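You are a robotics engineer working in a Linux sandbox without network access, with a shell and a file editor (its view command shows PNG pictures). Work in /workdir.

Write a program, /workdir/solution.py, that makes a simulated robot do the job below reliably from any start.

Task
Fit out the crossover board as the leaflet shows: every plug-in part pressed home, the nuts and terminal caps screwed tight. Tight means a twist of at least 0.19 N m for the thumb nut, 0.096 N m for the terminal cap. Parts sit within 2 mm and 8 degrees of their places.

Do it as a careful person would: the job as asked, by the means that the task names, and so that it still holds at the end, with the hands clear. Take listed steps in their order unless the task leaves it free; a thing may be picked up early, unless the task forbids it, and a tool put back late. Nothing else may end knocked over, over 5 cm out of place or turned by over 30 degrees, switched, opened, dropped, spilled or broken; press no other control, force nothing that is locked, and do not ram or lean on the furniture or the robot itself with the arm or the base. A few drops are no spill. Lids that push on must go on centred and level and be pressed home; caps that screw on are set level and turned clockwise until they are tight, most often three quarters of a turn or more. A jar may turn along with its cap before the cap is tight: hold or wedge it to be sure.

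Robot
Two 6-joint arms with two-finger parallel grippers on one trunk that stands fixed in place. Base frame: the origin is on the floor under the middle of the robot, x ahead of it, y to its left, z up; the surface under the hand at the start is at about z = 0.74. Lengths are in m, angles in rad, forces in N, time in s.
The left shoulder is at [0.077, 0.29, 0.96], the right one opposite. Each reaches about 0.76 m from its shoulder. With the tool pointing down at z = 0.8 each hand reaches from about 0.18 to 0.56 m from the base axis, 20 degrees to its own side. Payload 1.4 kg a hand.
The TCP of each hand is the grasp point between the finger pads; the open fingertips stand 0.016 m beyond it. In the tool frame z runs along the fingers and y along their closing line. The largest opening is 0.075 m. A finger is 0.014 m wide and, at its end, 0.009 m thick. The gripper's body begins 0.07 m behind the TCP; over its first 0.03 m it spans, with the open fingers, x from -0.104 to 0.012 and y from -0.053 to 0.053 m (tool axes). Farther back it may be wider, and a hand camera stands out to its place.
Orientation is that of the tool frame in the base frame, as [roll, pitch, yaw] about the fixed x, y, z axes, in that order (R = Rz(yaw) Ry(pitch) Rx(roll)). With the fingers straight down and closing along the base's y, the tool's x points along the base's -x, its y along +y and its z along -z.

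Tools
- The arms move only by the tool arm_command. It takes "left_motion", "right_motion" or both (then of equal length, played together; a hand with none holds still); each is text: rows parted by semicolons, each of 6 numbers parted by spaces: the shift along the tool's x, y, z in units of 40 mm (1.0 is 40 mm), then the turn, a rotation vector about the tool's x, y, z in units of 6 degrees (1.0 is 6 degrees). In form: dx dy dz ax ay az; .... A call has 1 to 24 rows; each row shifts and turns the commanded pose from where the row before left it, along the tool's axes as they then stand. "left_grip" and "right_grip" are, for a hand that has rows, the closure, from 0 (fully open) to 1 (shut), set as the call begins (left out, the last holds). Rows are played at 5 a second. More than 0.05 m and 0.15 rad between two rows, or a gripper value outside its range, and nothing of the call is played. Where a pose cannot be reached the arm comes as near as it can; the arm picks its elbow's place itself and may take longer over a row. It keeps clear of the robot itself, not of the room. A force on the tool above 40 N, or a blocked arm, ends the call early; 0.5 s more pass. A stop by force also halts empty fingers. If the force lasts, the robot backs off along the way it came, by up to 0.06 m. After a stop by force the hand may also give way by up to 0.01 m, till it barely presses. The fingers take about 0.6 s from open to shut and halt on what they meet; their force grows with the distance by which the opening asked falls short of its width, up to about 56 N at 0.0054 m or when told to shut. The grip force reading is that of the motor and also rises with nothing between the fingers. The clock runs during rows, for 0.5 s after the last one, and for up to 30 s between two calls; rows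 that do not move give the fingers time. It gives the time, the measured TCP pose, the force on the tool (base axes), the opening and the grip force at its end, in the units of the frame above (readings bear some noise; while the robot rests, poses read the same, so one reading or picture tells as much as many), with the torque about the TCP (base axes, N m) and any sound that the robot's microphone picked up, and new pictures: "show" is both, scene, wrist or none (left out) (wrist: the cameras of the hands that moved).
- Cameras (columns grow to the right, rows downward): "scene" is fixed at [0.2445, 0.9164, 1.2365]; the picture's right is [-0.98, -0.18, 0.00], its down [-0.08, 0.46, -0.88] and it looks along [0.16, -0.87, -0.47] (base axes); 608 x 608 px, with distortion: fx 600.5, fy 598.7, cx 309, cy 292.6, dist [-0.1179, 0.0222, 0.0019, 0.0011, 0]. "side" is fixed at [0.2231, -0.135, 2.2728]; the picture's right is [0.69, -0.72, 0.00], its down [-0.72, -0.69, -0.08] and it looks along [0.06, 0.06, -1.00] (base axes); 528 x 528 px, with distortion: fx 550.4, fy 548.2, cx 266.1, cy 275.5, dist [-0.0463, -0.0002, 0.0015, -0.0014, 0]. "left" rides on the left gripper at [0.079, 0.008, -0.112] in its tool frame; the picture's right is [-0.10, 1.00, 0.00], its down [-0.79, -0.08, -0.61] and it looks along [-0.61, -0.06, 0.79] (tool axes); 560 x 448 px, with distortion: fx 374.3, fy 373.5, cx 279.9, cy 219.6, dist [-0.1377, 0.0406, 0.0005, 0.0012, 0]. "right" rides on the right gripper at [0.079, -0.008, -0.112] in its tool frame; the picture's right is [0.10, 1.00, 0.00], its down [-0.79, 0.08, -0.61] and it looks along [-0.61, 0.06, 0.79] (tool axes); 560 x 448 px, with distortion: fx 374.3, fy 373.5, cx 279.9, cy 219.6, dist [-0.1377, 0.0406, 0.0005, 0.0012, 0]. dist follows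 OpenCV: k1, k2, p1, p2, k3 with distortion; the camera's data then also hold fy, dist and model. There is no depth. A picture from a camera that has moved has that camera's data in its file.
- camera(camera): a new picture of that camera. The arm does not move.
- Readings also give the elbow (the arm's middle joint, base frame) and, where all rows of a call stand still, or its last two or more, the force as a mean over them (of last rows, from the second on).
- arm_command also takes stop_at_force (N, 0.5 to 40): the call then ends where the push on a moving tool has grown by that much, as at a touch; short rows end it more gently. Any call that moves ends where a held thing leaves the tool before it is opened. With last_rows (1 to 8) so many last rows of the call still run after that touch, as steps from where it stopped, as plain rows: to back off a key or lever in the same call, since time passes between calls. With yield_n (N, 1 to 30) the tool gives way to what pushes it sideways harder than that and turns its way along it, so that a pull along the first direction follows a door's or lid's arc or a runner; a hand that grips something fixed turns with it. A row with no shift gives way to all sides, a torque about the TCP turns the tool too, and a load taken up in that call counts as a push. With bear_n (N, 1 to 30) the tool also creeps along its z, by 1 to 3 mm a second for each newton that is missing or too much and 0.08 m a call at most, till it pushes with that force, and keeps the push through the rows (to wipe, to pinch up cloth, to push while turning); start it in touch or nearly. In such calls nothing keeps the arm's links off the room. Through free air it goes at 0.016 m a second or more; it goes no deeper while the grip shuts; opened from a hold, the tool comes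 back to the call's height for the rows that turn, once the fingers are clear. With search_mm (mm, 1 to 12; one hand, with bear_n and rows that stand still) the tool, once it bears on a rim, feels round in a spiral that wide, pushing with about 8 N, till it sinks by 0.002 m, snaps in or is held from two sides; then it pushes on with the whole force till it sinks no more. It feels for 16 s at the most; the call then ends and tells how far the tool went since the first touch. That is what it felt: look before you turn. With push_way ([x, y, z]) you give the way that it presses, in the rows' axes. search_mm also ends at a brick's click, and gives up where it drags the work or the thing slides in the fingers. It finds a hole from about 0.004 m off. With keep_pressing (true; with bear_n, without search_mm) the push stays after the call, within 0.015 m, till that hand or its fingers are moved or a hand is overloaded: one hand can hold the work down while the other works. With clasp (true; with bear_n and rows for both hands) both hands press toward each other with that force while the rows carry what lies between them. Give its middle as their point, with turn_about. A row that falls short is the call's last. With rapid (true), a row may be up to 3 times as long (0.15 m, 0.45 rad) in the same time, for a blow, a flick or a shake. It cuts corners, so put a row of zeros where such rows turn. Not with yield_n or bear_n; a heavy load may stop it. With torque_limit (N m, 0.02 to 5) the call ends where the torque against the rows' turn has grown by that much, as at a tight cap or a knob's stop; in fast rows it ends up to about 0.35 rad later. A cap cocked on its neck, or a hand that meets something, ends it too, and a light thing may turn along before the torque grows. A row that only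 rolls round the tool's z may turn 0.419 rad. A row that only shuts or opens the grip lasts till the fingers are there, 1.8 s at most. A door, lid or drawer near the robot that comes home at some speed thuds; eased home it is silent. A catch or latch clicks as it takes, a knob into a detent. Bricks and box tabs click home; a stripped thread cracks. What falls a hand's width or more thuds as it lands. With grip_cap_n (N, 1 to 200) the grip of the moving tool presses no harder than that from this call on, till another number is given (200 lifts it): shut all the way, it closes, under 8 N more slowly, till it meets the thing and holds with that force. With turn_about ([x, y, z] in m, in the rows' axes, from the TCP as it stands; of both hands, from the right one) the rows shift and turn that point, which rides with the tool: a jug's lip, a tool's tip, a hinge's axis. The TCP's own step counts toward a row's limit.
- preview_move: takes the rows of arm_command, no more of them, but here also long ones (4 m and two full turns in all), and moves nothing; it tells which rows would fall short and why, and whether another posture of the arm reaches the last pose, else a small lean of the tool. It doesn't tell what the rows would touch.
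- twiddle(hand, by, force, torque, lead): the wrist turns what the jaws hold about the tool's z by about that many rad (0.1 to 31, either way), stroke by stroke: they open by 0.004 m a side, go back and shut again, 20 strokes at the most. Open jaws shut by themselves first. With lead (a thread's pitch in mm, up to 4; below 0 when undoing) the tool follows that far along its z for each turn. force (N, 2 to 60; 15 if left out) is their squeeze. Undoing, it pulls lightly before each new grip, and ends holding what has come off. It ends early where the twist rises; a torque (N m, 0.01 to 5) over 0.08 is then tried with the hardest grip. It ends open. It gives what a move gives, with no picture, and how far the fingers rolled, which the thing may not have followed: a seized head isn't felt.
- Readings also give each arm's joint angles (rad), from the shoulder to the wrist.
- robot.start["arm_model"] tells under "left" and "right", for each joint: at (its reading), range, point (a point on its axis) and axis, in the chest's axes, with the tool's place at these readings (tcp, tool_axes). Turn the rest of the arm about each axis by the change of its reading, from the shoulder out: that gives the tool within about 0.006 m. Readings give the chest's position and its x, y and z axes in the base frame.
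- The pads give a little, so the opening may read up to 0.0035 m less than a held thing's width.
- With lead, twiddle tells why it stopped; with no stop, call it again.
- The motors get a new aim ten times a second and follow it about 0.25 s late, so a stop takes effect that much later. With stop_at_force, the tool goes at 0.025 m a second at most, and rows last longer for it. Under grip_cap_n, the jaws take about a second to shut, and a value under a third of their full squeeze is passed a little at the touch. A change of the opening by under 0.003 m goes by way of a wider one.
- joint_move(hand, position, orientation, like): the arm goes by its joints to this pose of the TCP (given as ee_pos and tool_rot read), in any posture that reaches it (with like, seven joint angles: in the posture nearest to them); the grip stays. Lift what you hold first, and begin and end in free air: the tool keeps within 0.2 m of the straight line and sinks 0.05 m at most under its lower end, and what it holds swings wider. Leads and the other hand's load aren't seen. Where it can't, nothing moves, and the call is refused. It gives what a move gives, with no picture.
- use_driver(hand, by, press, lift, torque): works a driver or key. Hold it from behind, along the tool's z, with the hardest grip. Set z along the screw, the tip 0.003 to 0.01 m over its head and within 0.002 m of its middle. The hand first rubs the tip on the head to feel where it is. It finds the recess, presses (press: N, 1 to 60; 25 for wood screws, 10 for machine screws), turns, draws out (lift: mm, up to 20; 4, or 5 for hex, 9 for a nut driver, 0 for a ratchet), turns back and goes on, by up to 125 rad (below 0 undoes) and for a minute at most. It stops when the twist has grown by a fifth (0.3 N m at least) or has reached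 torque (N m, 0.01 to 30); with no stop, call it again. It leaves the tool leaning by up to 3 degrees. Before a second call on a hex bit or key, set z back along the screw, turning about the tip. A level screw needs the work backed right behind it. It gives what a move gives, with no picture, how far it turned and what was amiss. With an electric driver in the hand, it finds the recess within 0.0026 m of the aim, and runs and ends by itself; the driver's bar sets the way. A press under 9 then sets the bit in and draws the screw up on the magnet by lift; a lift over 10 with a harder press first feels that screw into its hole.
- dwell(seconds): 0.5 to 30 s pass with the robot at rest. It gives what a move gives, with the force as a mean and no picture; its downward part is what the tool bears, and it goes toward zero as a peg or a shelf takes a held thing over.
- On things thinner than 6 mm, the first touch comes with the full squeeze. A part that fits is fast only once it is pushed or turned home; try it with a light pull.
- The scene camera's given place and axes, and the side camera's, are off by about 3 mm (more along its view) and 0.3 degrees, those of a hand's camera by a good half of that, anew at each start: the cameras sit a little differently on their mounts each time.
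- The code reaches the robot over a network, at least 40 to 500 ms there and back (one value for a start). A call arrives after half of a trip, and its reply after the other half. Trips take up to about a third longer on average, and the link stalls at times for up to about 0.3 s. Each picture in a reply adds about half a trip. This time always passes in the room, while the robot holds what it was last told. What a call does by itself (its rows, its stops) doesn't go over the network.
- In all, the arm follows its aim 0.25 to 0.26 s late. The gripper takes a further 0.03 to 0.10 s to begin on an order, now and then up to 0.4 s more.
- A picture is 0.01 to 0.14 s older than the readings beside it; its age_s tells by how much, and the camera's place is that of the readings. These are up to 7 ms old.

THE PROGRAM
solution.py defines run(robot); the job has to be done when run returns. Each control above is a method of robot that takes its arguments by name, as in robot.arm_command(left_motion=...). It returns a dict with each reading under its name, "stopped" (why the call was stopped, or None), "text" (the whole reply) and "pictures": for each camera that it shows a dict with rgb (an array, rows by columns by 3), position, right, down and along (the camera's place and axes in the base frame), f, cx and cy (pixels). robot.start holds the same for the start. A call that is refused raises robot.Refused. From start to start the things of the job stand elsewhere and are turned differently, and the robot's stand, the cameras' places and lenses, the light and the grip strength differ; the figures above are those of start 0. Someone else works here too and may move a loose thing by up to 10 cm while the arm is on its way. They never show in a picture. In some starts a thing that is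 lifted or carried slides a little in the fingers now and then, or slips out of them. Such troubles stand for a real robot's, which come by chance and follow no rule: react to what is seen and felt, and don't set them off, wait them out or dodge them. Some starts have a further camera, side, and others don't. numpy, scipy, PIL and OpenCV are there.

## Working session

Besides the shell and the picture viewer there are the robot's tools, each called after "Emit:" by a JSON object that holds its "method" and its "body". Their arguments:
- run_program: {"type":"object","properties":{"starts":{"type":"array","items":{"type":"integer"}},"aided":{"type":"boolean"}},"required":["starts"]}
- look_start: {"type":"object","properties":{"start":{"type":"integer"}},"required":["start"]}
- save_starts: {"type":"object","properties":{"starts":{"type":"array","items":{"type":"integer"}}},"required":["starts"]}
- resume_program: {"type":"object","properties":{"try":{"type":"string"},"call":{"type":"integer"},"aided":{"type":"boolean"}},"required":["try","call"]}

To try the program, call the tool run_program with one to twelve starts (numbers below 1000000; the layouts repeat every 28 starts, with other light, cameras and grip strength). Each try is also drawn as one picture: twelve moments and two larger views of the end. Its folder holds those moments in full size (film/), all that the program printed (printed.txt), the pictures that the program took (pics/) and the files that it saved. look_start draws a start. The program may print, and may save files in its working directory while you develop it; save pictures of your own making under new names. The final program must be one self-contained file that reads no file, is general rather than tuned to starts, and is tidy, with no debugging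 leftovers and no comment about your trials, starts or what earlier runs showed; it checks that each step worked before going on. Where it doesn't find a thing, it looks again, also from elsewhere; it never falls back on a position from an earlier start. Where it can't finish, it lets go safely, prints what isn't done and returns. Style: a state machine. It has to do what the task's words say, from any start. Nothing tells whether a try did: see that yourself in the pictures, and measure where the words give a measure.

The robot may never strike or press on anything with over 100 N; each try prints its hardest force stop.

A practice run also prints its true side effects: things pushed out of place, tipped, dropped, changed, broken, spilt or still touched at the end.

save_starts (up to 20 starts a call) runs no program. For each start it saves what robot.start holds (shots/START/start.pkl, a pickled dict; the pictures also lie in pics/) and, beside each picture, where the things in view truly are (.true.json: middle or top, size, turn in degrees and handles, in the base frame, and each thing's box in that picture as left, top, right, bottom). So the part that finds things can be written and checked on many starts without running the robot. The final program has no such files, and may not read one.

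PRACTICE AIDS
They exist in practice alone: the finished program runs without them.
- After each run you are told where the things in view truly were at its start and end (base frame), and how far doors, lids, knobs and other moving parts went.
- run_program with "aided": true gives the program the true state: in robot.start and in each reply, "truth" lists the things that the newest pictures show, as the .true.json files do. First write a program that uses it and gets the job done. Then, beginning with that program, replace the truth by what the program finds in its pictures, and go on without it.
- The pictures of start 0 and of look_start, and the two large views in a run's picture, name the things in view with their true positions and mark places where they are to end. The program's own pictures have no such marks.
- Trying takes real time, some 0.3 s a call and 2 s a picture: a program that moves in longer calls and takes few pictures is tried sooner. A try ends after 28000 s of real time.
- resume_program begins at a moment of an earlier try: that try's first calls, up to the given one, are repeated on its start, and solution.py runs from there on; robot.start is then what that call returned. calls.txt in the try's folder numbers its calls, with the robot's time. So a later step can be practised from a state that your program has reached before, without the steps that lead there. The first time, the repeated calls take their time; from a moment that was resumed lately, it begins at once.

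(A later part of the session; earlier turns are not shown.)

```bash
cd /workdir; cat src/j_grasp.py
```

```text
from i_move import *
import heapq
from functools import partial


# ------------------------------------------------------------------- grasps
# A grasp is the tool's pose in the part's frame.

APPROACH = 42.0
MARGINS = (7.0, 4.5, 3.0)
PASSING_COST = 4.0
PICK_TILTS = np.array([-40, -30, -20, -11, -5, 0, 5, 11, 20, 30, 40])


class Grasps:
    """A set of grasps of one kind of part, each with the width held and a cost."""

    def __init__(self, kind, poses, cost=None):
        self.kind, self.poses = kind, poses
        x, y, z = np.abs(poses[:, :3, 1]).T
        across = kind.size[0] * np.hypot(x, y) if kind.round else kind.size[0] * x + kind.size[1] * y
        self.width = across + z * (kind.size[2] + PIN_LENGTH * bool(kind.pitch))
        self.cost = np.zeros(len(poses)) if cost is None else cost

    def __len__(self):
        return len(self.poses)

    def __getitem__(self, which):
        return Grasps(self.kind, self.poses[which], self.cost[which])

    def plus(self, cost):
        """The grasps that stay possible when a further cost is added, the cheapest first."""
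        total = self.cost + cost
        return Grasps(self.kind, self.poses, total)[np.argsort(total)[:np.isfinite(total).sum()]]

    def firmness(self):
        """The area (mm2) of the part's flank that lies well inside the pads."""
        half = self.kind.half
        low, high = self.kind.flank
        up, across = np.linspace(low + 0.5, high - 0.5, 12), np.linspace(-0.9, 0.9, 1 if self.kind.round else 8)
        breadth = np.full(len(self), 5.0) if self.kind.round else half[:2].sum() - self.width / 2
        sideways = np.cross(self.poses[:, :3, 1], EZ) * (breadth * (not self.kind.round))[:, None]
        points = (up[:, None, None] * EZ + across[:, None] * sideways[:, None, None]).reshape(len(self), -1, 3)
        x, _, z = np.moveaxis(apply(inv(self.poses), points), -1, 0)
        depth = np.min([7 - np.abs(x), FINGER_TIP - z, z + 8], 0)
        return np.clip(depth / 3, 0, 1).mean(1) * 2 * (high - low) * breadth

    def tip_heights(self):
        """How far the fingers stay above the part's bottom."""
        return apply(self.poses, FINGER_POINTS)[..., 2].min(1) + self.kind.half[2]

    def varied(self, count):
        """The cheapest few for each direction of the tool and each height of the fingertips on a plug-in part."""
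        heights = np.round((self.poses[:, 2, 3] + FINGER_TIP * self.poses[:, 2, 2]) / 3) * bool(self.kind.pitch)
        return self.first_of(np.c_[np.round(self.poses[:, :3, 1:3].reshape(-1, 6), 2), heights], count)

    def first_of(self, keys, count=1):
        """The cheapest few for each row of keys, the cheapest first."""
        group = np.unique(keys + 0.0, axis=0, return_inverse=True)[1].ravel()
        order = np.lexsort((self.cost, group))
        return self[order[np.arange(len(order)) - np.searchsorted(group[order], group[order]) < count]].plus(0)


def grasp_family(kind, closings, approach, tilts, offsets, depth_step):
    """Grasps that close along the given axes and come from near the given direction, all in the part's frame."""
    reach = norm(kind.half)
    places = shift([[x, 0, z] for x in offsets for z in np.arange(-reach - 12, reach - 8, depth_step)])
    turns = np.array([frame(np.cross(closing, approach), approach - closing * (closing @ approach), np.zeros(3))
                      for closing in closings])
    grasps = Grasps(kind, ((turns[:, None] @ turn(1, np.array(tilts) * DEG))[:, :, None] @ places).reshape(-1, 4, 4))
    firmness = grasps.firmness()
    return grasps.plus(np.where(firmness > 24, 60 / (firmness + 1), np.inf))


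def closing_axes(kind, count):
    angles = np.arange(count if kind.round else 4) * 2 * np.pi / (count if kind.round else 4)
    return np.stack([np.cos(angles), np.sin(angles), 0 * angles], -1)


def from_above(grasps):
    """Those grasps that leave the foot of an upright part free, and bear on its middle."""
    heights, middle = grasps.tip_heights(), apply(grasps.poses, np.array([[0, 0, 8.0]]))[:, 0, :2]
    return grasps.plus(np.where(heights > 2.4, ramp(heights, 4.5, 2) + 0.01 * norm(middle) ** 2, np.inf))


@lru_cache(None)
def head_grasps(kind):
    """Grasps with which a part may be fitted; for a part without pins, all close along its y."""
    closings, offsets = (closing_axes(kind, 36), (-4, 0, 4)) if kind.pitch else ([EY], (0,))
    return from_above(grasp_family(kind, closings, -EZ, (-35, -25, -12, 0, 12, 25, 35), offsets, 1.0)).varied(1)


@lru_cache(None)
def passing_grasps(kind):
    """Grasps from the sides and from below, for a hand that holds a part only until the other takes it back."""
    families = [grasp_family(kind, closing_axes(kind, 8), -EZ, tilts, offsets, 1.5)
                for tilts, offsets in (((90, 270), np.array([1.5, 4.5]) - kind.half[2]), ((180,), (0,)))]
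    poses, cost = (np.concatenate([getattr(family, name) for family in families]) for name in ('poses', 'cost'))
    return Grasps(kind, poses, cost).plus(0.02 * np.sum(poses[:, :3, 2] * poses[:, :3, 3], -1) + 0.5).varied(1)


def square_grasps(part):
    """Grasps from above that close squarely on the flanks of a loose part."""
    kind, down = part.kind, -part.pose[2, :3]
    if kind.round and abs(down[2]) < 0.8:
        closings = np.outer([1, -1], unit(np.cross(down, EZ)))
    else:
        closings = [axis for axis in closing_axes(kind, 24) if abs(axis @ down) < 0.75]
    grasps = grasp_family(kind, closings, down, PICK_TILTS, range(-12, 13, 3) if len(closings) < 5 else (0,), 1.0)
    return from_above(grasps) if part.upright and not kind.pitch else grasps


def makeshift_grasps(part, lean=0.0):
    """Grasps from above that close in any direction, lean off the level; good enough to move a part to a better place."""
    kind = part.kind
    turns = downward(part.pose[:3, 3], np.arange(0, 360, 10)[:, None] * DEG, PICK_TILTS * DEG).reshape(-1, 4, 4)
    turns = inv(part.pose) @ turns @ turn(0, lean)
    turns = turns @ shift(np.outer(turns[:, 2, 1], [0, -PIN_LENGTH / 2 * bool(kind.pitch), 0]))
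    poses = (turns[:, None] @ shift([[x, 0, z] for x in (-6, -3, 0, 3, 6) for z in np.arange(-22, -5, 1.5)])).reshape(-1, 4, 4)
    line = np.linspace(-0.8, 0.8, 4)
    x, y, z = np.moveaxis(apply(inv(poses), np.stack(np.meshgrid(line, line, line), -1).reshape(-1, 3) * kind.half), -1, 0)
    between = np.clip(np.minimum(8.5 - np.abs(x), FINGER_TIP - z) / 3, 0, 1)
    held = 2 * np.prod(kind.size) ** (2 / 3) * np.minimum(*[(between * (side * (y - y.mean(1, keepdims=True)) > 0)).mean(1) for side in (1, -1)])
    along = np.abs(poses[:, :3, 1])
    square = np.maximum(np.hypot(along[:, 0], along[:, 1]), along[:, 2]) if kind.round else along.max(1)
    return Grasps(kind, poses).plus(np.where(held > 50, 200 / (held + 1) + 7 * (1 - square) + 0.7 * along[:, 2], np.inf))


def open_balls(openings):
    """The hand as balls, for each of the openings."""
    return hand_balls(0) + np.multiply.outer(np.minimum(openings, OPEN), hand_balls(1) - hand_balls(0))


def hands_apart(kind, grasp, others):
    """How far two hands keep from each other when the part goes from the grasp to each of the others."""
    width = Grasps(kind, grasp[None]).width[0]
    relative = inv(grasp) @ others.poses
    room = np.full(len(others), -1.0)
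    for taken in np.unique(others.width.round()):
        which = np.flatnonzero(others.width.round() == taken)
        gap = np.full(len(which), np.inf)
        for giver, taker, back in ((width, taken + 2 * MARGINS[1], 0), (width + 2 * MARGINS[2], taken, 0),
                                   (width, taken + 2 * MARGINS[1], 15), (width + 2 * MARGINS[2], taken, -15)):
            live = gap > 1
            poses = shift([0, 0, -min(back, 0)]) @ relative[which[live]] @ shift([0, 0, -max(back, 0)])
            gap[live] = np.minimum(gap[live], np.minimum(
                hand_gaps(place_balls(poses, hand_balls(taker)), np.eye(4), giver),
                hand_gaps(place_balls(inv(poses), hand_balls(giver)), np.eye(4), taker)))
        room[which] = gap
    return room


def takers(kind, grasp, choices):
    """Those of the choices with which the other hand can take a part over from the grasp."""
    choices = choices[choices.poses[:, :3, 2] @ grasp[:3, 2] < 0.45]
    room = hands_apart(kind, grasp, choices)
    choices = choices.plus(np.where(room > 1.5, 4 / np.maximum(room, 1) + 2 * ramp(room, 3, 1.5), np.inf))
    return choices.first_of(np.round(choices.poses[:, :3, 1:3].reshape(-1, 6), 2))


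class Planner(Mover):
    """Chooses how to take a part, and how to pass it between the hands until one can fit it."""

    def posture_cost(self, arm, tools, lift):
        """What speaks against each tool pose; infinite if it is out of reach, also when lifted or drawn back."""
        joints = self.calibration.joints(arm.side, np.stack([tools, shift([0, 0, lift]) @ tools, tools @ shift([0, 0, -APPROACH])]))
        fine = (joint_room(joints).min(0) > 0.04) & (tools[:, 2, 2] < -0.6)
        fine[fine] = arm.can_take(joints[0, fine], 0.04)
        cost = 0.04 / np.maximum(joint_room(joints).min(0), 0.01) + 2.5 * ramp(joints[0, :, 2], 0.85, 0.4)
        return np.where(fine, cost + 5 * (1 + tools[:, 2, 2]), np.inf)

    def room_cost(self, arm, tools, openings, skip=None, backs=(0, 8, 20, APPROACH)):
        """What speaks against the room that the hand has on its way in; only the fingertips may go down to the table."""
        obstacles, room = self.obstacles(skip), np.full(len(tools), 8.0)
        balls = open_balls(openings)
        padded = balls + np.clip(0.08 * (6 - balls[..., 2:3]), 0, 6) * [0, 0, 0, 1]
        for back in backs:
            live = np.flatnonzero(room > 1)
            poses = tools[live] @ shift([0, 0, -back])
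            there = place_balls(poses, padded[live])
            room[live] = np.min([room[live], gaps(there, obstacles[2:], 8.0), 5 * gaps(there, obstacles[:1], 2.0),
                                 self.beam_room(arm, poses, balls[live])], 0)
        live = np.flatnonzero(room > 1)
        room[live] *= gaps(arm.links(self.calibration.joints(arm.side, tools[live]))[:, 1:], obstacles) > 8
        return np.where(room > 1, 1.5 / np.maximum(room, 1), np.inf)

    def beam_room(self, arm, tools, balls):
        """How far the hand keeps from the robot's own beam, both truly and by the readings that its controller goes by."""
        true, room = inv(self.calibration.arms['base']) @ tools, np.full(len(tools), np.inf)
        near = true[:, 0, 3] < 320
        read = ARM_BASE[arm.side] @ forward(self.calibration.joints(arm.side, tools[near]))
        room[near] = np.minimum(*[gaps(place_balls(poses, balls[near]), [BEAM], 8.0) for poses in (true[near], read)])
        return room

    def stand_cost(self, arm, tools, openings, lift, skip=None):
        cost = self.posture_cost(arm, tools, lift)
        live = np.isfinite(cost)
        cost[live] += self.room_cost(arm, tools[live], np.broadcast_to(openings, cost.shape)[live], skip)
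        return cost

    def can_press(self, arm, tools, openings):
        """Whether the motors can aim as far beyond each tool pose as it takes to press a part home."""
        joints = self.calibration.joints(arm.side, shift([0, 0, PIN_LENGTH / 2]) @ tools)
        aims = joints + arm.strain(joints, FINGER_TIP * EZ, [0, 0, -20])
        return (joint_room(aims) > 0) & (self.beam_room(arm, arm.tool(aims), open_balls(openings)) > 0)

    def margins(self, arm, part, grasps):
        """How much wider than the part the fingers may be on each side (zero if not at all), and the cost of that."""
        margin, cost = np.zeros(len(grasps)), np.full(len(grasps), np.inf)
        for each in MARGINS:
            todo = np.flatnonzero(margin == 0)
            cost[todo] = self.room_cost(arm, part.pose @ grasps.poses[todo], grasps.width[todo] + 2 * each, part) + 3 / each
            margin[todo[np.isfinite(cost[todo])]] = each
        return margin, cost

    def pick_grasps(self, arm, part, grasps):
        """Those of the grasps with which the arm can take a loose part up."""
        tips = apply(part.pose @ grasps.poses, np.array([[-7, 0, FINGER_TIP], [7, 0, FINGER_TIP]]))
        grasps = grasps[tips[..., 2].min(1) > TABLE + 0.5]
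        grasps = grasps.plus(self.posture_cost(arm, part.pose @ grasps.poses, 30))
        grasps = grasps[np.isfinite(self.room_cost(arm, part.pose @ grasps.poses, grasps.width + 2 * MARGINS[2], part, (0,)))]
        grasps = grasps.varied(3)[:600]
        return grasps.plus(self.margins(arm, part, grasps)[1] + self.random.uniform(0, 1.5 * part.failures, len(grasps)))

    def fitting(self, arm, place, grasps):
        """For each grasp: the cost of fitting a part with it, the part's pose for that, and how far it can be screwed."""
        kind = place.kind
        turns = np.arange(0, 360, 180 if kind.pitch else 7.5) * DEG
        poses = place.pose @ turn(2, turns)
        tools = (poses @ grasps.poses[:, None]).reshape(-1, 4, 4)
        openings = np.repeat(grasps.width, len(turns)) + 2 * MARGINS[0 if kind.torque else 2]
        cost = self.stand_cost(arm, tools, openings, place.lift + 15)
        if kind.pitch:
            live = np.flatnonzero(np.isfinite(cost))
            cost[live[~self.can_press(arm, tools[live], openings[live])]] = np.inf
        cost = cost.reshape(len(grasps), len(turns))
        spans = np.zeros(cost.shape)
        if kind.torque:
            free = np.array([np.roll(np.isfinite(cost), steps, 1) for steps in range(1, 28)])
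            spans = np.cumprod(free, 0).sum(0) * turns[1]
            cost = np.where(spans > 0.7, cost + 8 / np.maximum(spans, 0.7), np.inf)
        best = np.arange(len(grasps)), cost.argmin(1)
        return cost[best], poses[best[1]], spans[best]

    def fitting_grasps(self, arm, place):
        grasps = head_grasps(place.kind)
        grasps = grasps.plus(self.fitting(arm, place, grasps)[0])[:700]
        if place.kind.pitch:
            return grasps
        poses = turn(2, np.arange(0, 360, 30) * DEG) @ grasps.poses[:, None]
        return Grasps(place.kind, poses.reshape(-1, 4, 4), np.repeat(grasps.cost, 12))

    def direct_grasps(self, arm, place, grasps):
        """Those of the grasps with which the arm can go on to fit the part itself."""
        grasps = grasps[grasps.poses[:, 2, 2] < -0.6]
        if not place.kind.pitch:
            grasps = grasps.first_of(np.round(grasps.poses[:, 2], 1))
        grasps = grasps[:80]
        return grasps.plus(self.fitting(arm, place, grasps)[0])

    def meetings(self, giver, grasp, taken, back=APPROACH):
        """Joint angles at which the giver offers a part in mid-air, and at which the other hand waits, back mm short of
        its pose taken; that may be a stack of poses to choose from."""
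        taker = self.other(giver)
        middle = self.calibration.arms['base'][1, 3]
        spots = self.random.uniform([-70, middle - 130, 75], [70, middle + 130, 230], (6000, 3))
        parts = twist(np.c_[spots, Rotation.random(6000, self.random).as_rotvec()])
        tools = np.stack([parts @ grasp, parts @ taken])
        tools = tools[:, np.all(tools[..., 2, 2] < 0.35, 0)]
        cost, stands = 0.002 * tools[0, :, 2, 3], []
        for arm, poses in zip((giver, taker), tools):
            joints = self.calibration.joints(arm.side, np.stack([poses, poses @ shift([0, 0, -back])]))
            room = joint_room(joints).min(0)
            cost += np.where(room > 0.08, 0.08 / np.maximum(room, 0.08) + 0.15 * norm(joints[0] - arm.joints), np.inf)
            stands.append(joints)
        order = np.argsort(cost)[:min(np.isfinite(cost).sum(), 48)]
        for best in np.split(order, [6, 18]):
            (give, leave), (take, wait) = stands[0][:, best], stands[1][:, best]
            fine = giver.can_take(give) & taker.can_take(take) & (ball_gaps(giver.links(give), taker.links(take)) > 20)
            for arm, joints in ((giver, give), (giver, leave), (taker, take), (taker, wait)):
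                fine &= self.room(arm, joints) > 20
            fine &= hand_gaps(giver.links(give), taker.tool(take), 40) > 15
            fine &= hand_gaps(taker.links(take), giver.tool(give), 40) > 15
            yield from zip(give[fine], wait[fine])

    def plan_way(self, place, starts, most=3):
        """The cheapest chain of (arm, grasp) from one of the arms' start grasps to a grasp that fits the part, with
        most handovers at most, and its cost."""
        kind, queue = place.kind, []
        finals = {arm: self.fitting_grasps(arm, place) for arm in self.arms} if most else {}
        least = {arm: grasps.cost.min(initial=np.inf) for arm, grasps in finals.items()}

        def add(cost, way, arm, grasps, done):
            ahead = 0 if done else 2.5 + min(PASSING_COST + least[self.other(arm)], 2 * PASSING_COST + 2.5 + least[arm])
            for grasp, more in zip(grasps.poses, grasps.cost):
                if np.isfinite(ahead):
                    heapq.heappush(queue, (cost + more + ahead, self.random.random(), cost + more, way + [(arm, grasp)], done))

        for arm, grasps in starts.items():
            add(0, [], arm, self.direct_grasps(arm, place, grasps)[:1], True)
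            if most:
                add(0, [], arm, grasps.varied(1)[:60], False)
        for _ in range(150):
            if not queue:
                break
            *_, cost, way, done = heapq.heappop(queue)
            arm, grasp = way[-1]
            if done and all(next(self.meetings(a, g, h), None) for (a, g), (_, h) in zip(way, way[1:])):
                return way, cost
            if not done:
                taker = self.other(arm)
                add(cost + PASSING_COST, way, taker, takers(kind, grasp, finals[taker])[:3], True)
                if len(way) < most:
                    add(cost + PASSING_COST, way, taker, takers(kind, grasp, passing_grasps(kind))[:4], False)
        return None, np.inf

    def best_way(self, part, place):
        """The chain of (arm, grasp) that takes a loose part to its place, if there is one."""
        starts = {arm: self.pick_grasps(arm, part, square_grasps(part)) for arm in self.arms}
        return self.plan_way(place, starts, 3 * (bool(part.kind.pitch) or not part.upright))[0]

    def best_shift(self, part):
        """An arm and a grasp with which a loose part can at least be moved, or None."""
        families = [square_grasps] + [partial(makeshift_grasps, lean=lean * DEG) for lean in (0, 12, -12, 20, -20)]
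        options = []
        for family in families:
            for arm in self.arms:
                grasps = self.pick_grasps(arm, part, family(part))
                options += [(cost, arm, grasp) for cost, grasp in zip(grasps.cost[:1], grasps.poses)]
            if options and min(cost for cost, *_ in options) < 4.8:
                break
        return min(options, key=lambda option: option[0])[1:] if options else None

    def free_places(self, arm, part, goal):
        """Poses in which the arm can lay its part on the open table, those with room and near the goal first."""
        kind, grasp = part.kind, inv(part.in_hand)
        spots = np.stack(np.meshgrid(np.arange(TABLE_FRONT + 20, 230, 12), np.arange(-500, 540, 12), TABLE + 8), -1).reshape(-1, 3)
        radius = kind.half[0] if kind.round and not kind.pitch else norm(kind.half[1:]) + 4
        room = gaps(np.c_[spots, np.full(len(spots), radius)][:, None], self.obstacles()[2:], 35)
        room = np.minimum(room, 3 * (spots[:, 0] - TABLE_FRONT - radius) + 10)
        cost = np.where(room > 5, 30 / np.maximum(room, 5) + 0.015 * norm((spots - goal)[:, :2]), np.inf)
        sides = [(np.eye(4), 6 * bool(kind.pitch)), (turn(0, np.pi), 5)]
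        sides += [(turn(1, np.pi / 2) @ turn(2, roll), 4 * (not kind.pitch) + 3 * (abs(np.sin(roll)) > 0.5 and not kind.round))
                  for roll in np.arange(0, 360, 15 if kind.round else 90) * DEG]
        sides = [(shift([0, 0, -8 - apply(side, part_balls(kind)[:, :3])[:, 2].min()]) @ side, extra)
                 for side, extra in sides if (side @ grasp)[2, 2] < -0.6]
        for _ in range(40 * bool(sides)):
            spot = spots[np.argmin(cost)]
            if not np.isfinite(cost.min()):
                return
            cost[norm(spots - spot) < 20] = np.inf
            poses = np.concatenate([shift(spot) @ turn(2, np.arange(0, 360, 15) * DEG) @ side for side, _ in sides])
            against = self.stand_cost(arm, shift([0, 0, 1.5]) @ poses @ grasp, arm.opening + 2 * MARGINS[2], 30)
            against += np.repeat([extra for _, extra in sides], 24)
            if against.min() < np.inf:
                yield poses[np.argmin(against)]
```

```bash
cd /workdir; cat src/l_work.py src/m_fit.py
```

```text
from k_see import *
from contextlib import suppress


# ------------------------------------------------------------------ handling

FULL_GRIP, GENTLE_GRIP = 200, 20


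class Handler(Looker):
    """Picks parts up, looks at them in the hand, passes them on and lays them aside."""

    @property
    def holder(self):
        return next((arm for arm in self.arms if arm.load), None)

    def refit(self, kind, view, pose, spread, solids=()):
        """Fit a part to one view; if that comes out poorly, try again from poses farther off."""
        best = fit_part(kind, [view], pose, spread, solids, (8, 5, 3, 2))[:2]
        sight = unit(apply(inv(pose), view.eye))
        for _ in range(20):
            if best[1] > 0.62:
                break
            step = self.random.normal(0, 2.5, 6) @ spread
            step[:3] -= sight * (sight @ step[:3])
            fit = fit_part(kind, [view], pose @ twist(step), spread, solids, (8, 5, 3, 2))[:2]
            best = fit if fit[1] > best[1] + 0.07 else best
        return best

    def check_hold(self, arm, view, shifts=(2, 0.4, 2), turns=(0.7, 4, 0.7)):
        """Measure with a hand's own camera how the part sits in its fingers; returns how well the view bears that out."""
        part = arm.load
        pose, support = self.refit(part.kind, view, arm.pose @ part.in_hand, spread_along(inv(part.in_hand), shifts, turns))
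        if support > 0.35:
            part.in_hand = inv(arm.pose) @ pose
        return support

    def close_in(self, arm, tool):
        arm.clear_opening = arm.opening
        for back, speed in ((10, 0.4), (0, 0.15)):
            self.slide(arm, tool @ shift([0, 0, -back]), speed, hold=1)
            if norm(self.settle(arm, tool @ shift([0, 0, -back]))) > 4.5:
                raise Trouble('the fingers have met something')

    def take(self, arm, part, widths, force=FULL_GRIP):
        """Shut the fingers on a part that is between the widths wide; it comes to lie in the middle between them."""
        self.grip(arm, 0, hold=1 if force == FULL_GRIP else 4, grip_cap_n=force)
        if not widths[0] - 4.5 < arm.opening < widths[1] + 1.5:
            raise Trouble(f'the fingers have missed the {part.kind.name}')
        part.in_hand = inv(arm.pose) @ part.pose
        part.in_hand[1, 3] = -(arm.opening + 1.5 - np.abs(part.in_hand[1, :3]) @ part.kind.size) / 2 * np.round(-part.in_hand[1, 2])
        for each in self.arms:
            each.load = part if each is arm else None

    def let_go(self, arm):
        part, arm.load = arm.load, None
        part.pose, part.in_hand = arm.pose @ part.in_hand, None
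        arm.clear_opening = arm.opening + 2 * MARGINS[2] + 2

    def rise(self, arm):
        """How far a hand has to rise for its part to be clear of the things next to it."""
        balls = place_balls(arm.pose @ arm.load.in_hand, part_balls(arm.load.kind))
        middle = np.append(balls[:, :2].mean(0), balls[:, 2].min())
        tops = [(solid.centre + solid.extent)[2] for solid in self.things() if solid.distance(middle) < 12]
        return max([30] + [top + 10 - middle[2] for top in tops])

    def withdraw(self, arm, **options):
        """Take a hand out of a tight spot: with a load it rises, without one it opens and backs off."""
        if not arm.load and arm.opening < arm.clear_opening - 1.5:
            self.play({arm: arm.joints[None]}, {arm: arm.clear_opening}, hold=1, grip_cap_n=FULL_GRIP)
        goal = shift([0, 0, self.rise(arm)]) @ arm.pose if arm.load else arm.pose @ shift([0, 0, -APPROACH + 5])
        path = np.clip(arm.solve(between(arm.pose, goal, 8)), JOINT_LOW, JOINT_HIGH)
        arm.clear_opening = None
        return self.follow({arm: path}, 0.3, hold=1, **options)

    def pick_up(self, arm, part, grasp):
        kind, grasps = part.kind, Grasps(part.kind, grasp[None])
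        width, margin = grasps.width[0], self.margins(arm, part, grasps)[0][0]
        square = np.abs(grasp[2, 1]) < 0.02 and (kind.round or np.abs(grasp[:2, 1]).max() > 0.999)
        reply = self.go_alone(arm, arm.solve(part.pose @ grasp @ shift([0, 0, -APPROACH])), min(width + 2 * margin, OPEN))
        view, solids = self.look(arm, reply), BOARD + RAILS + self.things(part)
        pose, support = self.refit(kind, view, part.pose, spread_along(inv(part.pose), [2, 2, 0.7], [0.5, 0.5, 2]), solids)
        if support < 0.3 or norm((pose - part.pose)[:3, 3]) > 6 or (kind.colour in HUES and likeness(kind, pose, [view], solids) < 0.1):
            raise Trouble(f'the {kind.name} is not where it was')
        part.pose = pose
        self.close_in(arm, pose @ grasp)
        self.take(arm, part, (width, width) if square else (min(kind.size), width), FULL_GRIP if square else GENTLE_GRIP)
        view = self.look(arm, self.withdraw(arm, show='wrist'))
        return self.check_hold(arm, view) if square else self.check_hold(arm, view, (2, 2, 1), (2, 4, 8))

    def meet(self, giver, stands, opening):
        """Take both arms to the first of the stands that they can get to; returns the reply."""
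        taker = self.other(giver)
        for offer, wait in islice(stands, 6):
            with suppress(NoWay):
                return self.travel({giver: offer, taker: wait}, {taker: opening}, show='wrist')
        raise Trouble('the hands cannot meet')

    def present(self, arm, used):
        """Hold a part up to the other hand's camera so that its pins show, from a side not yet used; returns that view."""
        part, viewer = arm.load, self.other(arm)
        kind, grasp = part.kind, inv(part.in_hand)
        hand, body = Hand(grasp, arm.opening), Solid(np.eye(4), kind.half, kind.round)
        pins = np.vstack([pin_strokes(kind).reshape(-1, 3) * end for end in ((1,) if kind.round else (1, -1))])
        sides = turn(2, self.random.uniform(-np.pi, np.pi, 100)) @ turn(1, np.arccos(self.random.uniform(-0.8, 0.8, 100)))
        merits = [np.mean(~hand.hides(160 * way, pins) & ~body.hides(160 * way, pins)) - abs(way[2] + 0.6 * kind.round)
                  - np.mean(hand.hides(160 * way, part_balls(kind)[:, :3])) - 0.5 * sum(way @ side > 0.85 for side in used)
                  for way in sides[:, :3, 2]]
        draw = lambda low, high: self.random.uniform(low, high, 6000)
        cameras = (sides[self.random.choice(np.argsort(merits)[-count:], 6000)] @ shift(draw(160, 200)[:, None] * EZ)
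                   @ turn(0, np.pi) @ turn(2, draw(-np.pi, np.pi)) @ turn(0, -draw(4, 16) * DEG) for count in (6, 6, 15, 30, 60))
        stands = ((offer, watch) for poses in cameras for offer, watch in self.meetings(arm, grasp, poses @ inv(viewer.mount), 0)
                  if self.room_between(arm, offer, viewer, watch) > 22)
        return self.look(viewer, self.meet(arm, stands, OPEN))

    def examine(self, arm):
        """Find out with both hands' cameras how the part sits in the fingers, and where it has its pins."""
        part, used, evidence = arm.load, [], 0
        kind, variants = part.kind, pin_variants(part.kind, np.eye(4))
        for _ in range(3):
            view = self.present(arm, used)
            pose, support = self.refit(kind, view, arm.pose @ part.in_hand, spread_along(inv(part.in_hand), [2.5] * 3, [1.5, 4, 1.5]))
            used.append(unit(apply(inv(pose), view.eye)))
            if self.check_hold(arm, self.look(arm)) < 0.5 < support:
                part.in_hand = inv(arm.pose) @ pose
            if not kind.pitch:
                return
            evidence = evidence + support * pin_evidence(kind, [view], pose @ variants)
            best = variants[np.argmax(evidence)]
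            alike = (np.abs(variants[:, :3, 1] @ best[:3, 1]) > 0.85) & (variants[:, :3, 2] @ best[:3, 2] > 0.5)
            if evidence.max() > max(evidence[~alike].max() + 1.5, 1) and len(used) > kind.round:
                break
        if kind.round:
            turns = wrap(untwist(inv(best) @ variants[alike])[:, 5], np.pi)
            best = best @ turn(2, np.average(turns, weights=np.maximum(evidence[alike] - 0.6 * evidence.max(), 0) + 1e-9))
        part.in_hand, part.pins_known = part.in_hand @ best, True

    def hand_over(self, giver, taken):
        taker, part = self.other(giver), giver.load
        width, before = Grasps(part.kind, taken[None]).width[0], part.in_hand
        stands = (stand for _ in range(10) for stand in self.meetings(giver, inv(before), taken))
        reply = self.meet(giver, stands, width + 2 * MARGINS[1])
        views = [self.look(arm, reply) for arm in (giver, taker)]
        self.check_hold(giver, views[0])
        if hands_apart(part.kind, inv(part.in_hand), Grasps(part.kind, taken[None]))[0] < 0.5:
            return False
        part.pose, support = self.refit(part.kind, views[1], giver.pose @ part.in_hand, spread_along(np.eye(4), [1.5] * 3, [1] * 3))
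        if support < 0.25:
            raise Trouble(f'the {part.kind.name} is not where it should be')
        self.close_in(taker, part.pose @ taken)
        self.take(taker, part, (width, width))
        giver.clear_opening, taker.clear_opening = giver.opening + 2 * MARGINS[2] + 2, None
        self.grip(giver, giver.clear_opening, grip_cap_n=FULL_GRIP)
        reply = self.follow({arm: self.line(arm, arm.pose @ shift([0, 0, -25])) for arm in self.arms}, 0.3, show='wrist')
        giver.clear_opening = None
        self.check_hold(taker, self.look(taker, reply))
        return True

    def lay_aside(self, arm, place):
        """Put the part on the open table, if that can be done, where it can be taken from to the place."""
        part = arm.load
        goal = (arm.pose[:3, 3] + place.pose[:3, 3]) / 2 if part.kind.pitch else place.pose[:3, 3]
        poses = list(islice(self.free_places(arm, part, goal), 12))
        if not poses:
            raise Trouble(f'there is no room for the {part.kind.name}')
        pose = next((pose for pose in poses if self.best_way(Part(part.kind, pose), place)), poses[0])
        reply = self.go_alone(arm, arm.solve(shift([0, 0, 28]) @ pose @ inv(part.in_hand)))
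        self.check_hold(arm, self.look(arm, reply))
        arm.clear_opening = arm.opening
        self.slide(arm, shift([0, 0, 0.5]) @ pose @ inv(part.in_hand), 0.2, hold=1)
        self.press(arm, part.in_hand[:3, 3], [0, 0, -2], rows=2)
        self.let_go(arm)
        self.withdraw(arm)
from l_work import *


# ------------------------------------------------------------------- fitting

LIGHT_GRIP = 10


def chance_to_enter(kind, guesses, spots, blur):
    """The chance that a part goes in at each of the spots, if the right one is each of the guesses (x, y and turn)."""
    off = np.abs(guesses - spots[..., None, :])
    miss = np.hypot(off[..., 0] + off[..., 2] * kind.pitch / 2, off[..., 1])
    return 0.45 - 0.45 * np.tanh((miss - (1.1 if kind.pitch else 1.5 if kind.torque else 2.2)) / blur)


class Fitter(Handler):
    """Plugs parts in, sets them on their studs and screws them down."""

    @staticmethod
    def offset(arm, pose):
        """Where the part in the hand is from a pose: x, y and turn, and its height."""
        off = untwist(inv(pose) @ arm.pose @ arm.load.in_hand)
        return off[[0, 1, 5]], off[2]

    def touch_down(self, arm, pose, spot, top, bottom):
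        """Lower the part at a spot near the pose, from the height top until it rests or reaches the height bottom."""
        part = arm.load
        heights = np.concatenate([[top] * 2, np.arange(top, bottom, -2.0), [bottom]])
        path = arm.solve(pose @ shift([[*spot[:2], z] for z in heights]) @ turn(2, spot[2]) @ inv(part.in_hand))
        aims = arm.aims(np.vstack([pace({arm: np.array([arm.joints, path[0]])}, 0.4)[arm], path]))
        strain = arm.strain(path[-1], part.in_hand[:3, 3], [0, 0, -1.5])
        self.play({arm: np.vstack([aims, aims[-1] + np.outer([0.5, 1], strain)])}, hold=2)

    @property
    def has_snapped(self):
        return self.sounds.count('snap') > self.sounds.count('pop')

    def press_home(self, arm, pose):
        """Press a plug-in part that rests on its socket, and tell whether it has snapped in."""
        point, rest = arm.load.in_hand[:3, 3], self.offset(arm, pose)[1]
        for force in (17, 26):
            self.press(arm, point, [0, 0, -force])
            if self.has_snapped or self.offset(arm, pose)[1] > rest - 0.2 * force - 2:
                break
        self.press(arm, point, [0, 0, -1])
        return self.has_snapped

    def slip_over(self, arm, place, pose):
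        """Let a coil slide down its stud, with a wiggle where it sticks; tell whether it has taken the stud."""
        (spot, height), wiggles = self.offset(arm, pose), [3 * EX, -3 * EX, 3 * EY, -3 * EY]
        while height > 2.5:
            self.touch_down(arm, pose, spot, height, max(height - 10, -1))
            before, (spot, height) = height, self.offset(arm, pose)
            if height > before - 2:
                if height > place.lift - 8 or not wiggles:
                    break
                spot += wiggles.pop()
        return height < 14

    def find_way_in(self, arm, place, pose):
        """Set the part down at the likeliest spots, one after the other, until it goes into its socket or onto its stud."""
        kind, lift, self.sounds = place.kind, place.lift, []
        turn_doubt = (5 if kind.round else 1.2) * DEG * bool(kind.pitch)
        guesses = np.clip(self.random.standard_t(4, (1500, 3)), -4, 4) * [1.1, 1.1, turn_doubt]
        weights, bias, spot, highest = np.ones(len(guesses)), np.zeros(3), np.zeros(3), -np.inf
        for _ in range(14):
            self.touch_down(arm, pose, spot + bias, lift + 7, lift - (2 if kind.pitch else 6))
            landed, height = self.offset(arm, pose)
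            chances, highest = chance_to_enter(kind, guesses, landed, 0.5), max(highest, height)
            worth = chances @ weights > 0.2 * np.max(chance_to_enter(kind, guesses, guesses[:200], 1.0) @ weights)
            if not kind.pitch:
                if height < lift - 3 and (kind.torque or self.slip_over(arm, place, pose)):
                    return
            elif arm.adrift or height < highest - 3:
                break
            elif worth and self.press_home(arm, pose):
                return
            if worth or not kind.pitch:
                weights *= 1 - chances
            bias = np.clip(bias + 0.5 * (spot - landed), [-4, -4, -4 * DEG], [4, 4, 4 * DEG])
            spot = guesses[np.argmax(chance_to_enter(kind, guesses, guesses[:200], 1.0) @ weights)]
        raise Trouble(f'the {kind.name} does not go in')

    def put_in(self, arm, place):
        """Take the part in the hand to its place; a nut or cap is given its first turn."""
        part, kind, before = arm.load, place.kind, arm.load.in_hand
        (cost,), (pose,), (span,) = self.fitting(arm, place, Grasps(kind, inv(before)[None]))
        if not np.isfinite(cost):
            raise Trouble(f'the {kind.name} cannot be fitted from this grasp')
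        reply = self.go_alone(arm, arm.solve(shift([0, 0, place.lift + 15]) @ pose @ inv(before)))
        support = self.check_hold(arm, self.look(arm, reply), (1.5, 0.4, 1.5))
        moved = untwist(inv(before) @ part.in_hand)
        if support < 0.35 or norm(moved[:3]) > 4 or norm(moved[3:]) > 8 * DEG:
            raise Trouble(f'the {kind.name} has moved in the fingers')
        arm.clear_opening = arm.opening
        self.find_way_in(arm, place, pose)
        height = self.offset(arm, pose)[1] * bool(kind.torque)
        if kind.torque:
            self.swing(arm, shift([0, 0, height]) @ pose, inv(part.in_hand), 0, -span, push=2, speed=1, torque_limit=0.1)
        self.press(arm, part.in_hand[:3, 3], [0, 0, 0])
        self.let_go(arm)
        part.pose, part.place, part.rough = shift([0, 0, height]) @ pose, place, False
        return self.look(arm, self.withdraw(arm, show='wrist'))

    def swing(self, arm, pose, grasp, start, end, push=0.0, wait=0, speed=1.8, **options):
        """Turn the hand round a part at the pose, after wait rows for the fingers; returns the reply."""
        rows = pace({arm: arm.solve(pose @ turn(2, np.linspace(start, end, 20)) @ grasp)}, speed)[arm]
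        aims = arm.aims(rows) + arm.strain(rows, inv(grasp)[:3, 3], [0, 0, -push])
        return self.play({arm: np.vstack([arm.aim] * wait + [aims])}, hold=1, rapid=speed > 1, **options)

    @staticmethod
    def swung(arm, pose, grasp):
        """How far the hand has turned clockwise from the pose."""
        now = inv(pose) @ arm.pose @ inv(grasp)
        return (0.5 - np.arctan2(now[1, 0], now[0, 0])) % (2 * np.pi) - 0.5

    def screw_down(self, part):
        """Turn a nut or cap that sits on its stud, stroke by stroke, until it is tight."""
        place, kind = part.place, part.kind
        grasps, options = head_grasps(kind), []
        for arm in self.arms:
            costs, poses, spans = self.fitting(arm, place, grasps)
            best = np.argmin(costs + grasps.cost)
            options.append((costs[best] + grasps.cost[best], arm, grasps.poses[best], poses[best], spans[best]))
        cost, arm, grasp, seat, span = min(options, key=lambda option: option[0])
        if not np.isfinite(cost):
            raise Trouble(f'the {kind.name} is out of reach')
        height, wide = part.pose[2, 3] - seat[2, 3], kind.size[0] + 2 * MARGINS[0]
        pose = shift([0, 0, height]) @ seat
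        self.look(arm, self.go_alone(arm, arm.solve(pose @ grasp @ shift([0, 0, -APPROACH])), wide))
        self.close_in(arm, pose @ grasp)
        arm.trim = np.eye(4)
        torque = 1.6 * kind.torque + 0.1
        for stroke in range(int((height + 3) / kind.lead * 2 * np.pi / span) + 3):
            reply = self.swing(arm, pose, grasp, 0, -span, push=1.5 * (stroke == 0), wait=4,
                               grips={arm: 0}, grip_cap_n=LIGHT_GRIP, torque_limit=0.1)
            if arm.opening < kind.size[0] - 5:
                raise Trouble(f'the {kind.name} is not on its stud')
            if reply['stopped'] or height < -1:
                if self.wrench(arm, pose, grasp, span, torque):
                    part.pose = place.pose
                    return self.look(arm, self.withdraw(arm, show='wrist'))
                torque = max(0.9 * torque, 1.4 * kind.torque)
            angle = self.swung(arm, pose, grasp)
            height -= kind.lead * angle / (2 * np.pi)
            part.pose = pose = shift([0, 0, max(height, 0)]) @ seat
            self.swing(arm, pose, grasp, -angle, 0, wait=2, grips={arm: wide})
        raise Trouble(f'the {kind.name} does not get tight')

    def wrench(self, arm, pose, grasp, span, torque):
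        """Twist slowly with the full grip for as long as the stroke lasts; tell whether the part stands up to the torque."""
        self.grip(arm, 0, grip_cap_n=FULL_GRIP, hold=2)
        angle, stopped = self.swung(arm, pose, grasp), False
        for _ in range(8):
            if angle > span - 10 * DEG:
                break
            stops = self.swing(arm, pose, grasp, -angle, -min(angle + 40 * DEG, span), speed=0.25, torque_limit=torque)['stopped']
            before, angle = angle, self.swung(arm, pose, grasp)
            if stopped and stops and angle - before < 6 * DEG:
                return True
            stopped = bool(stops)
        return False
```

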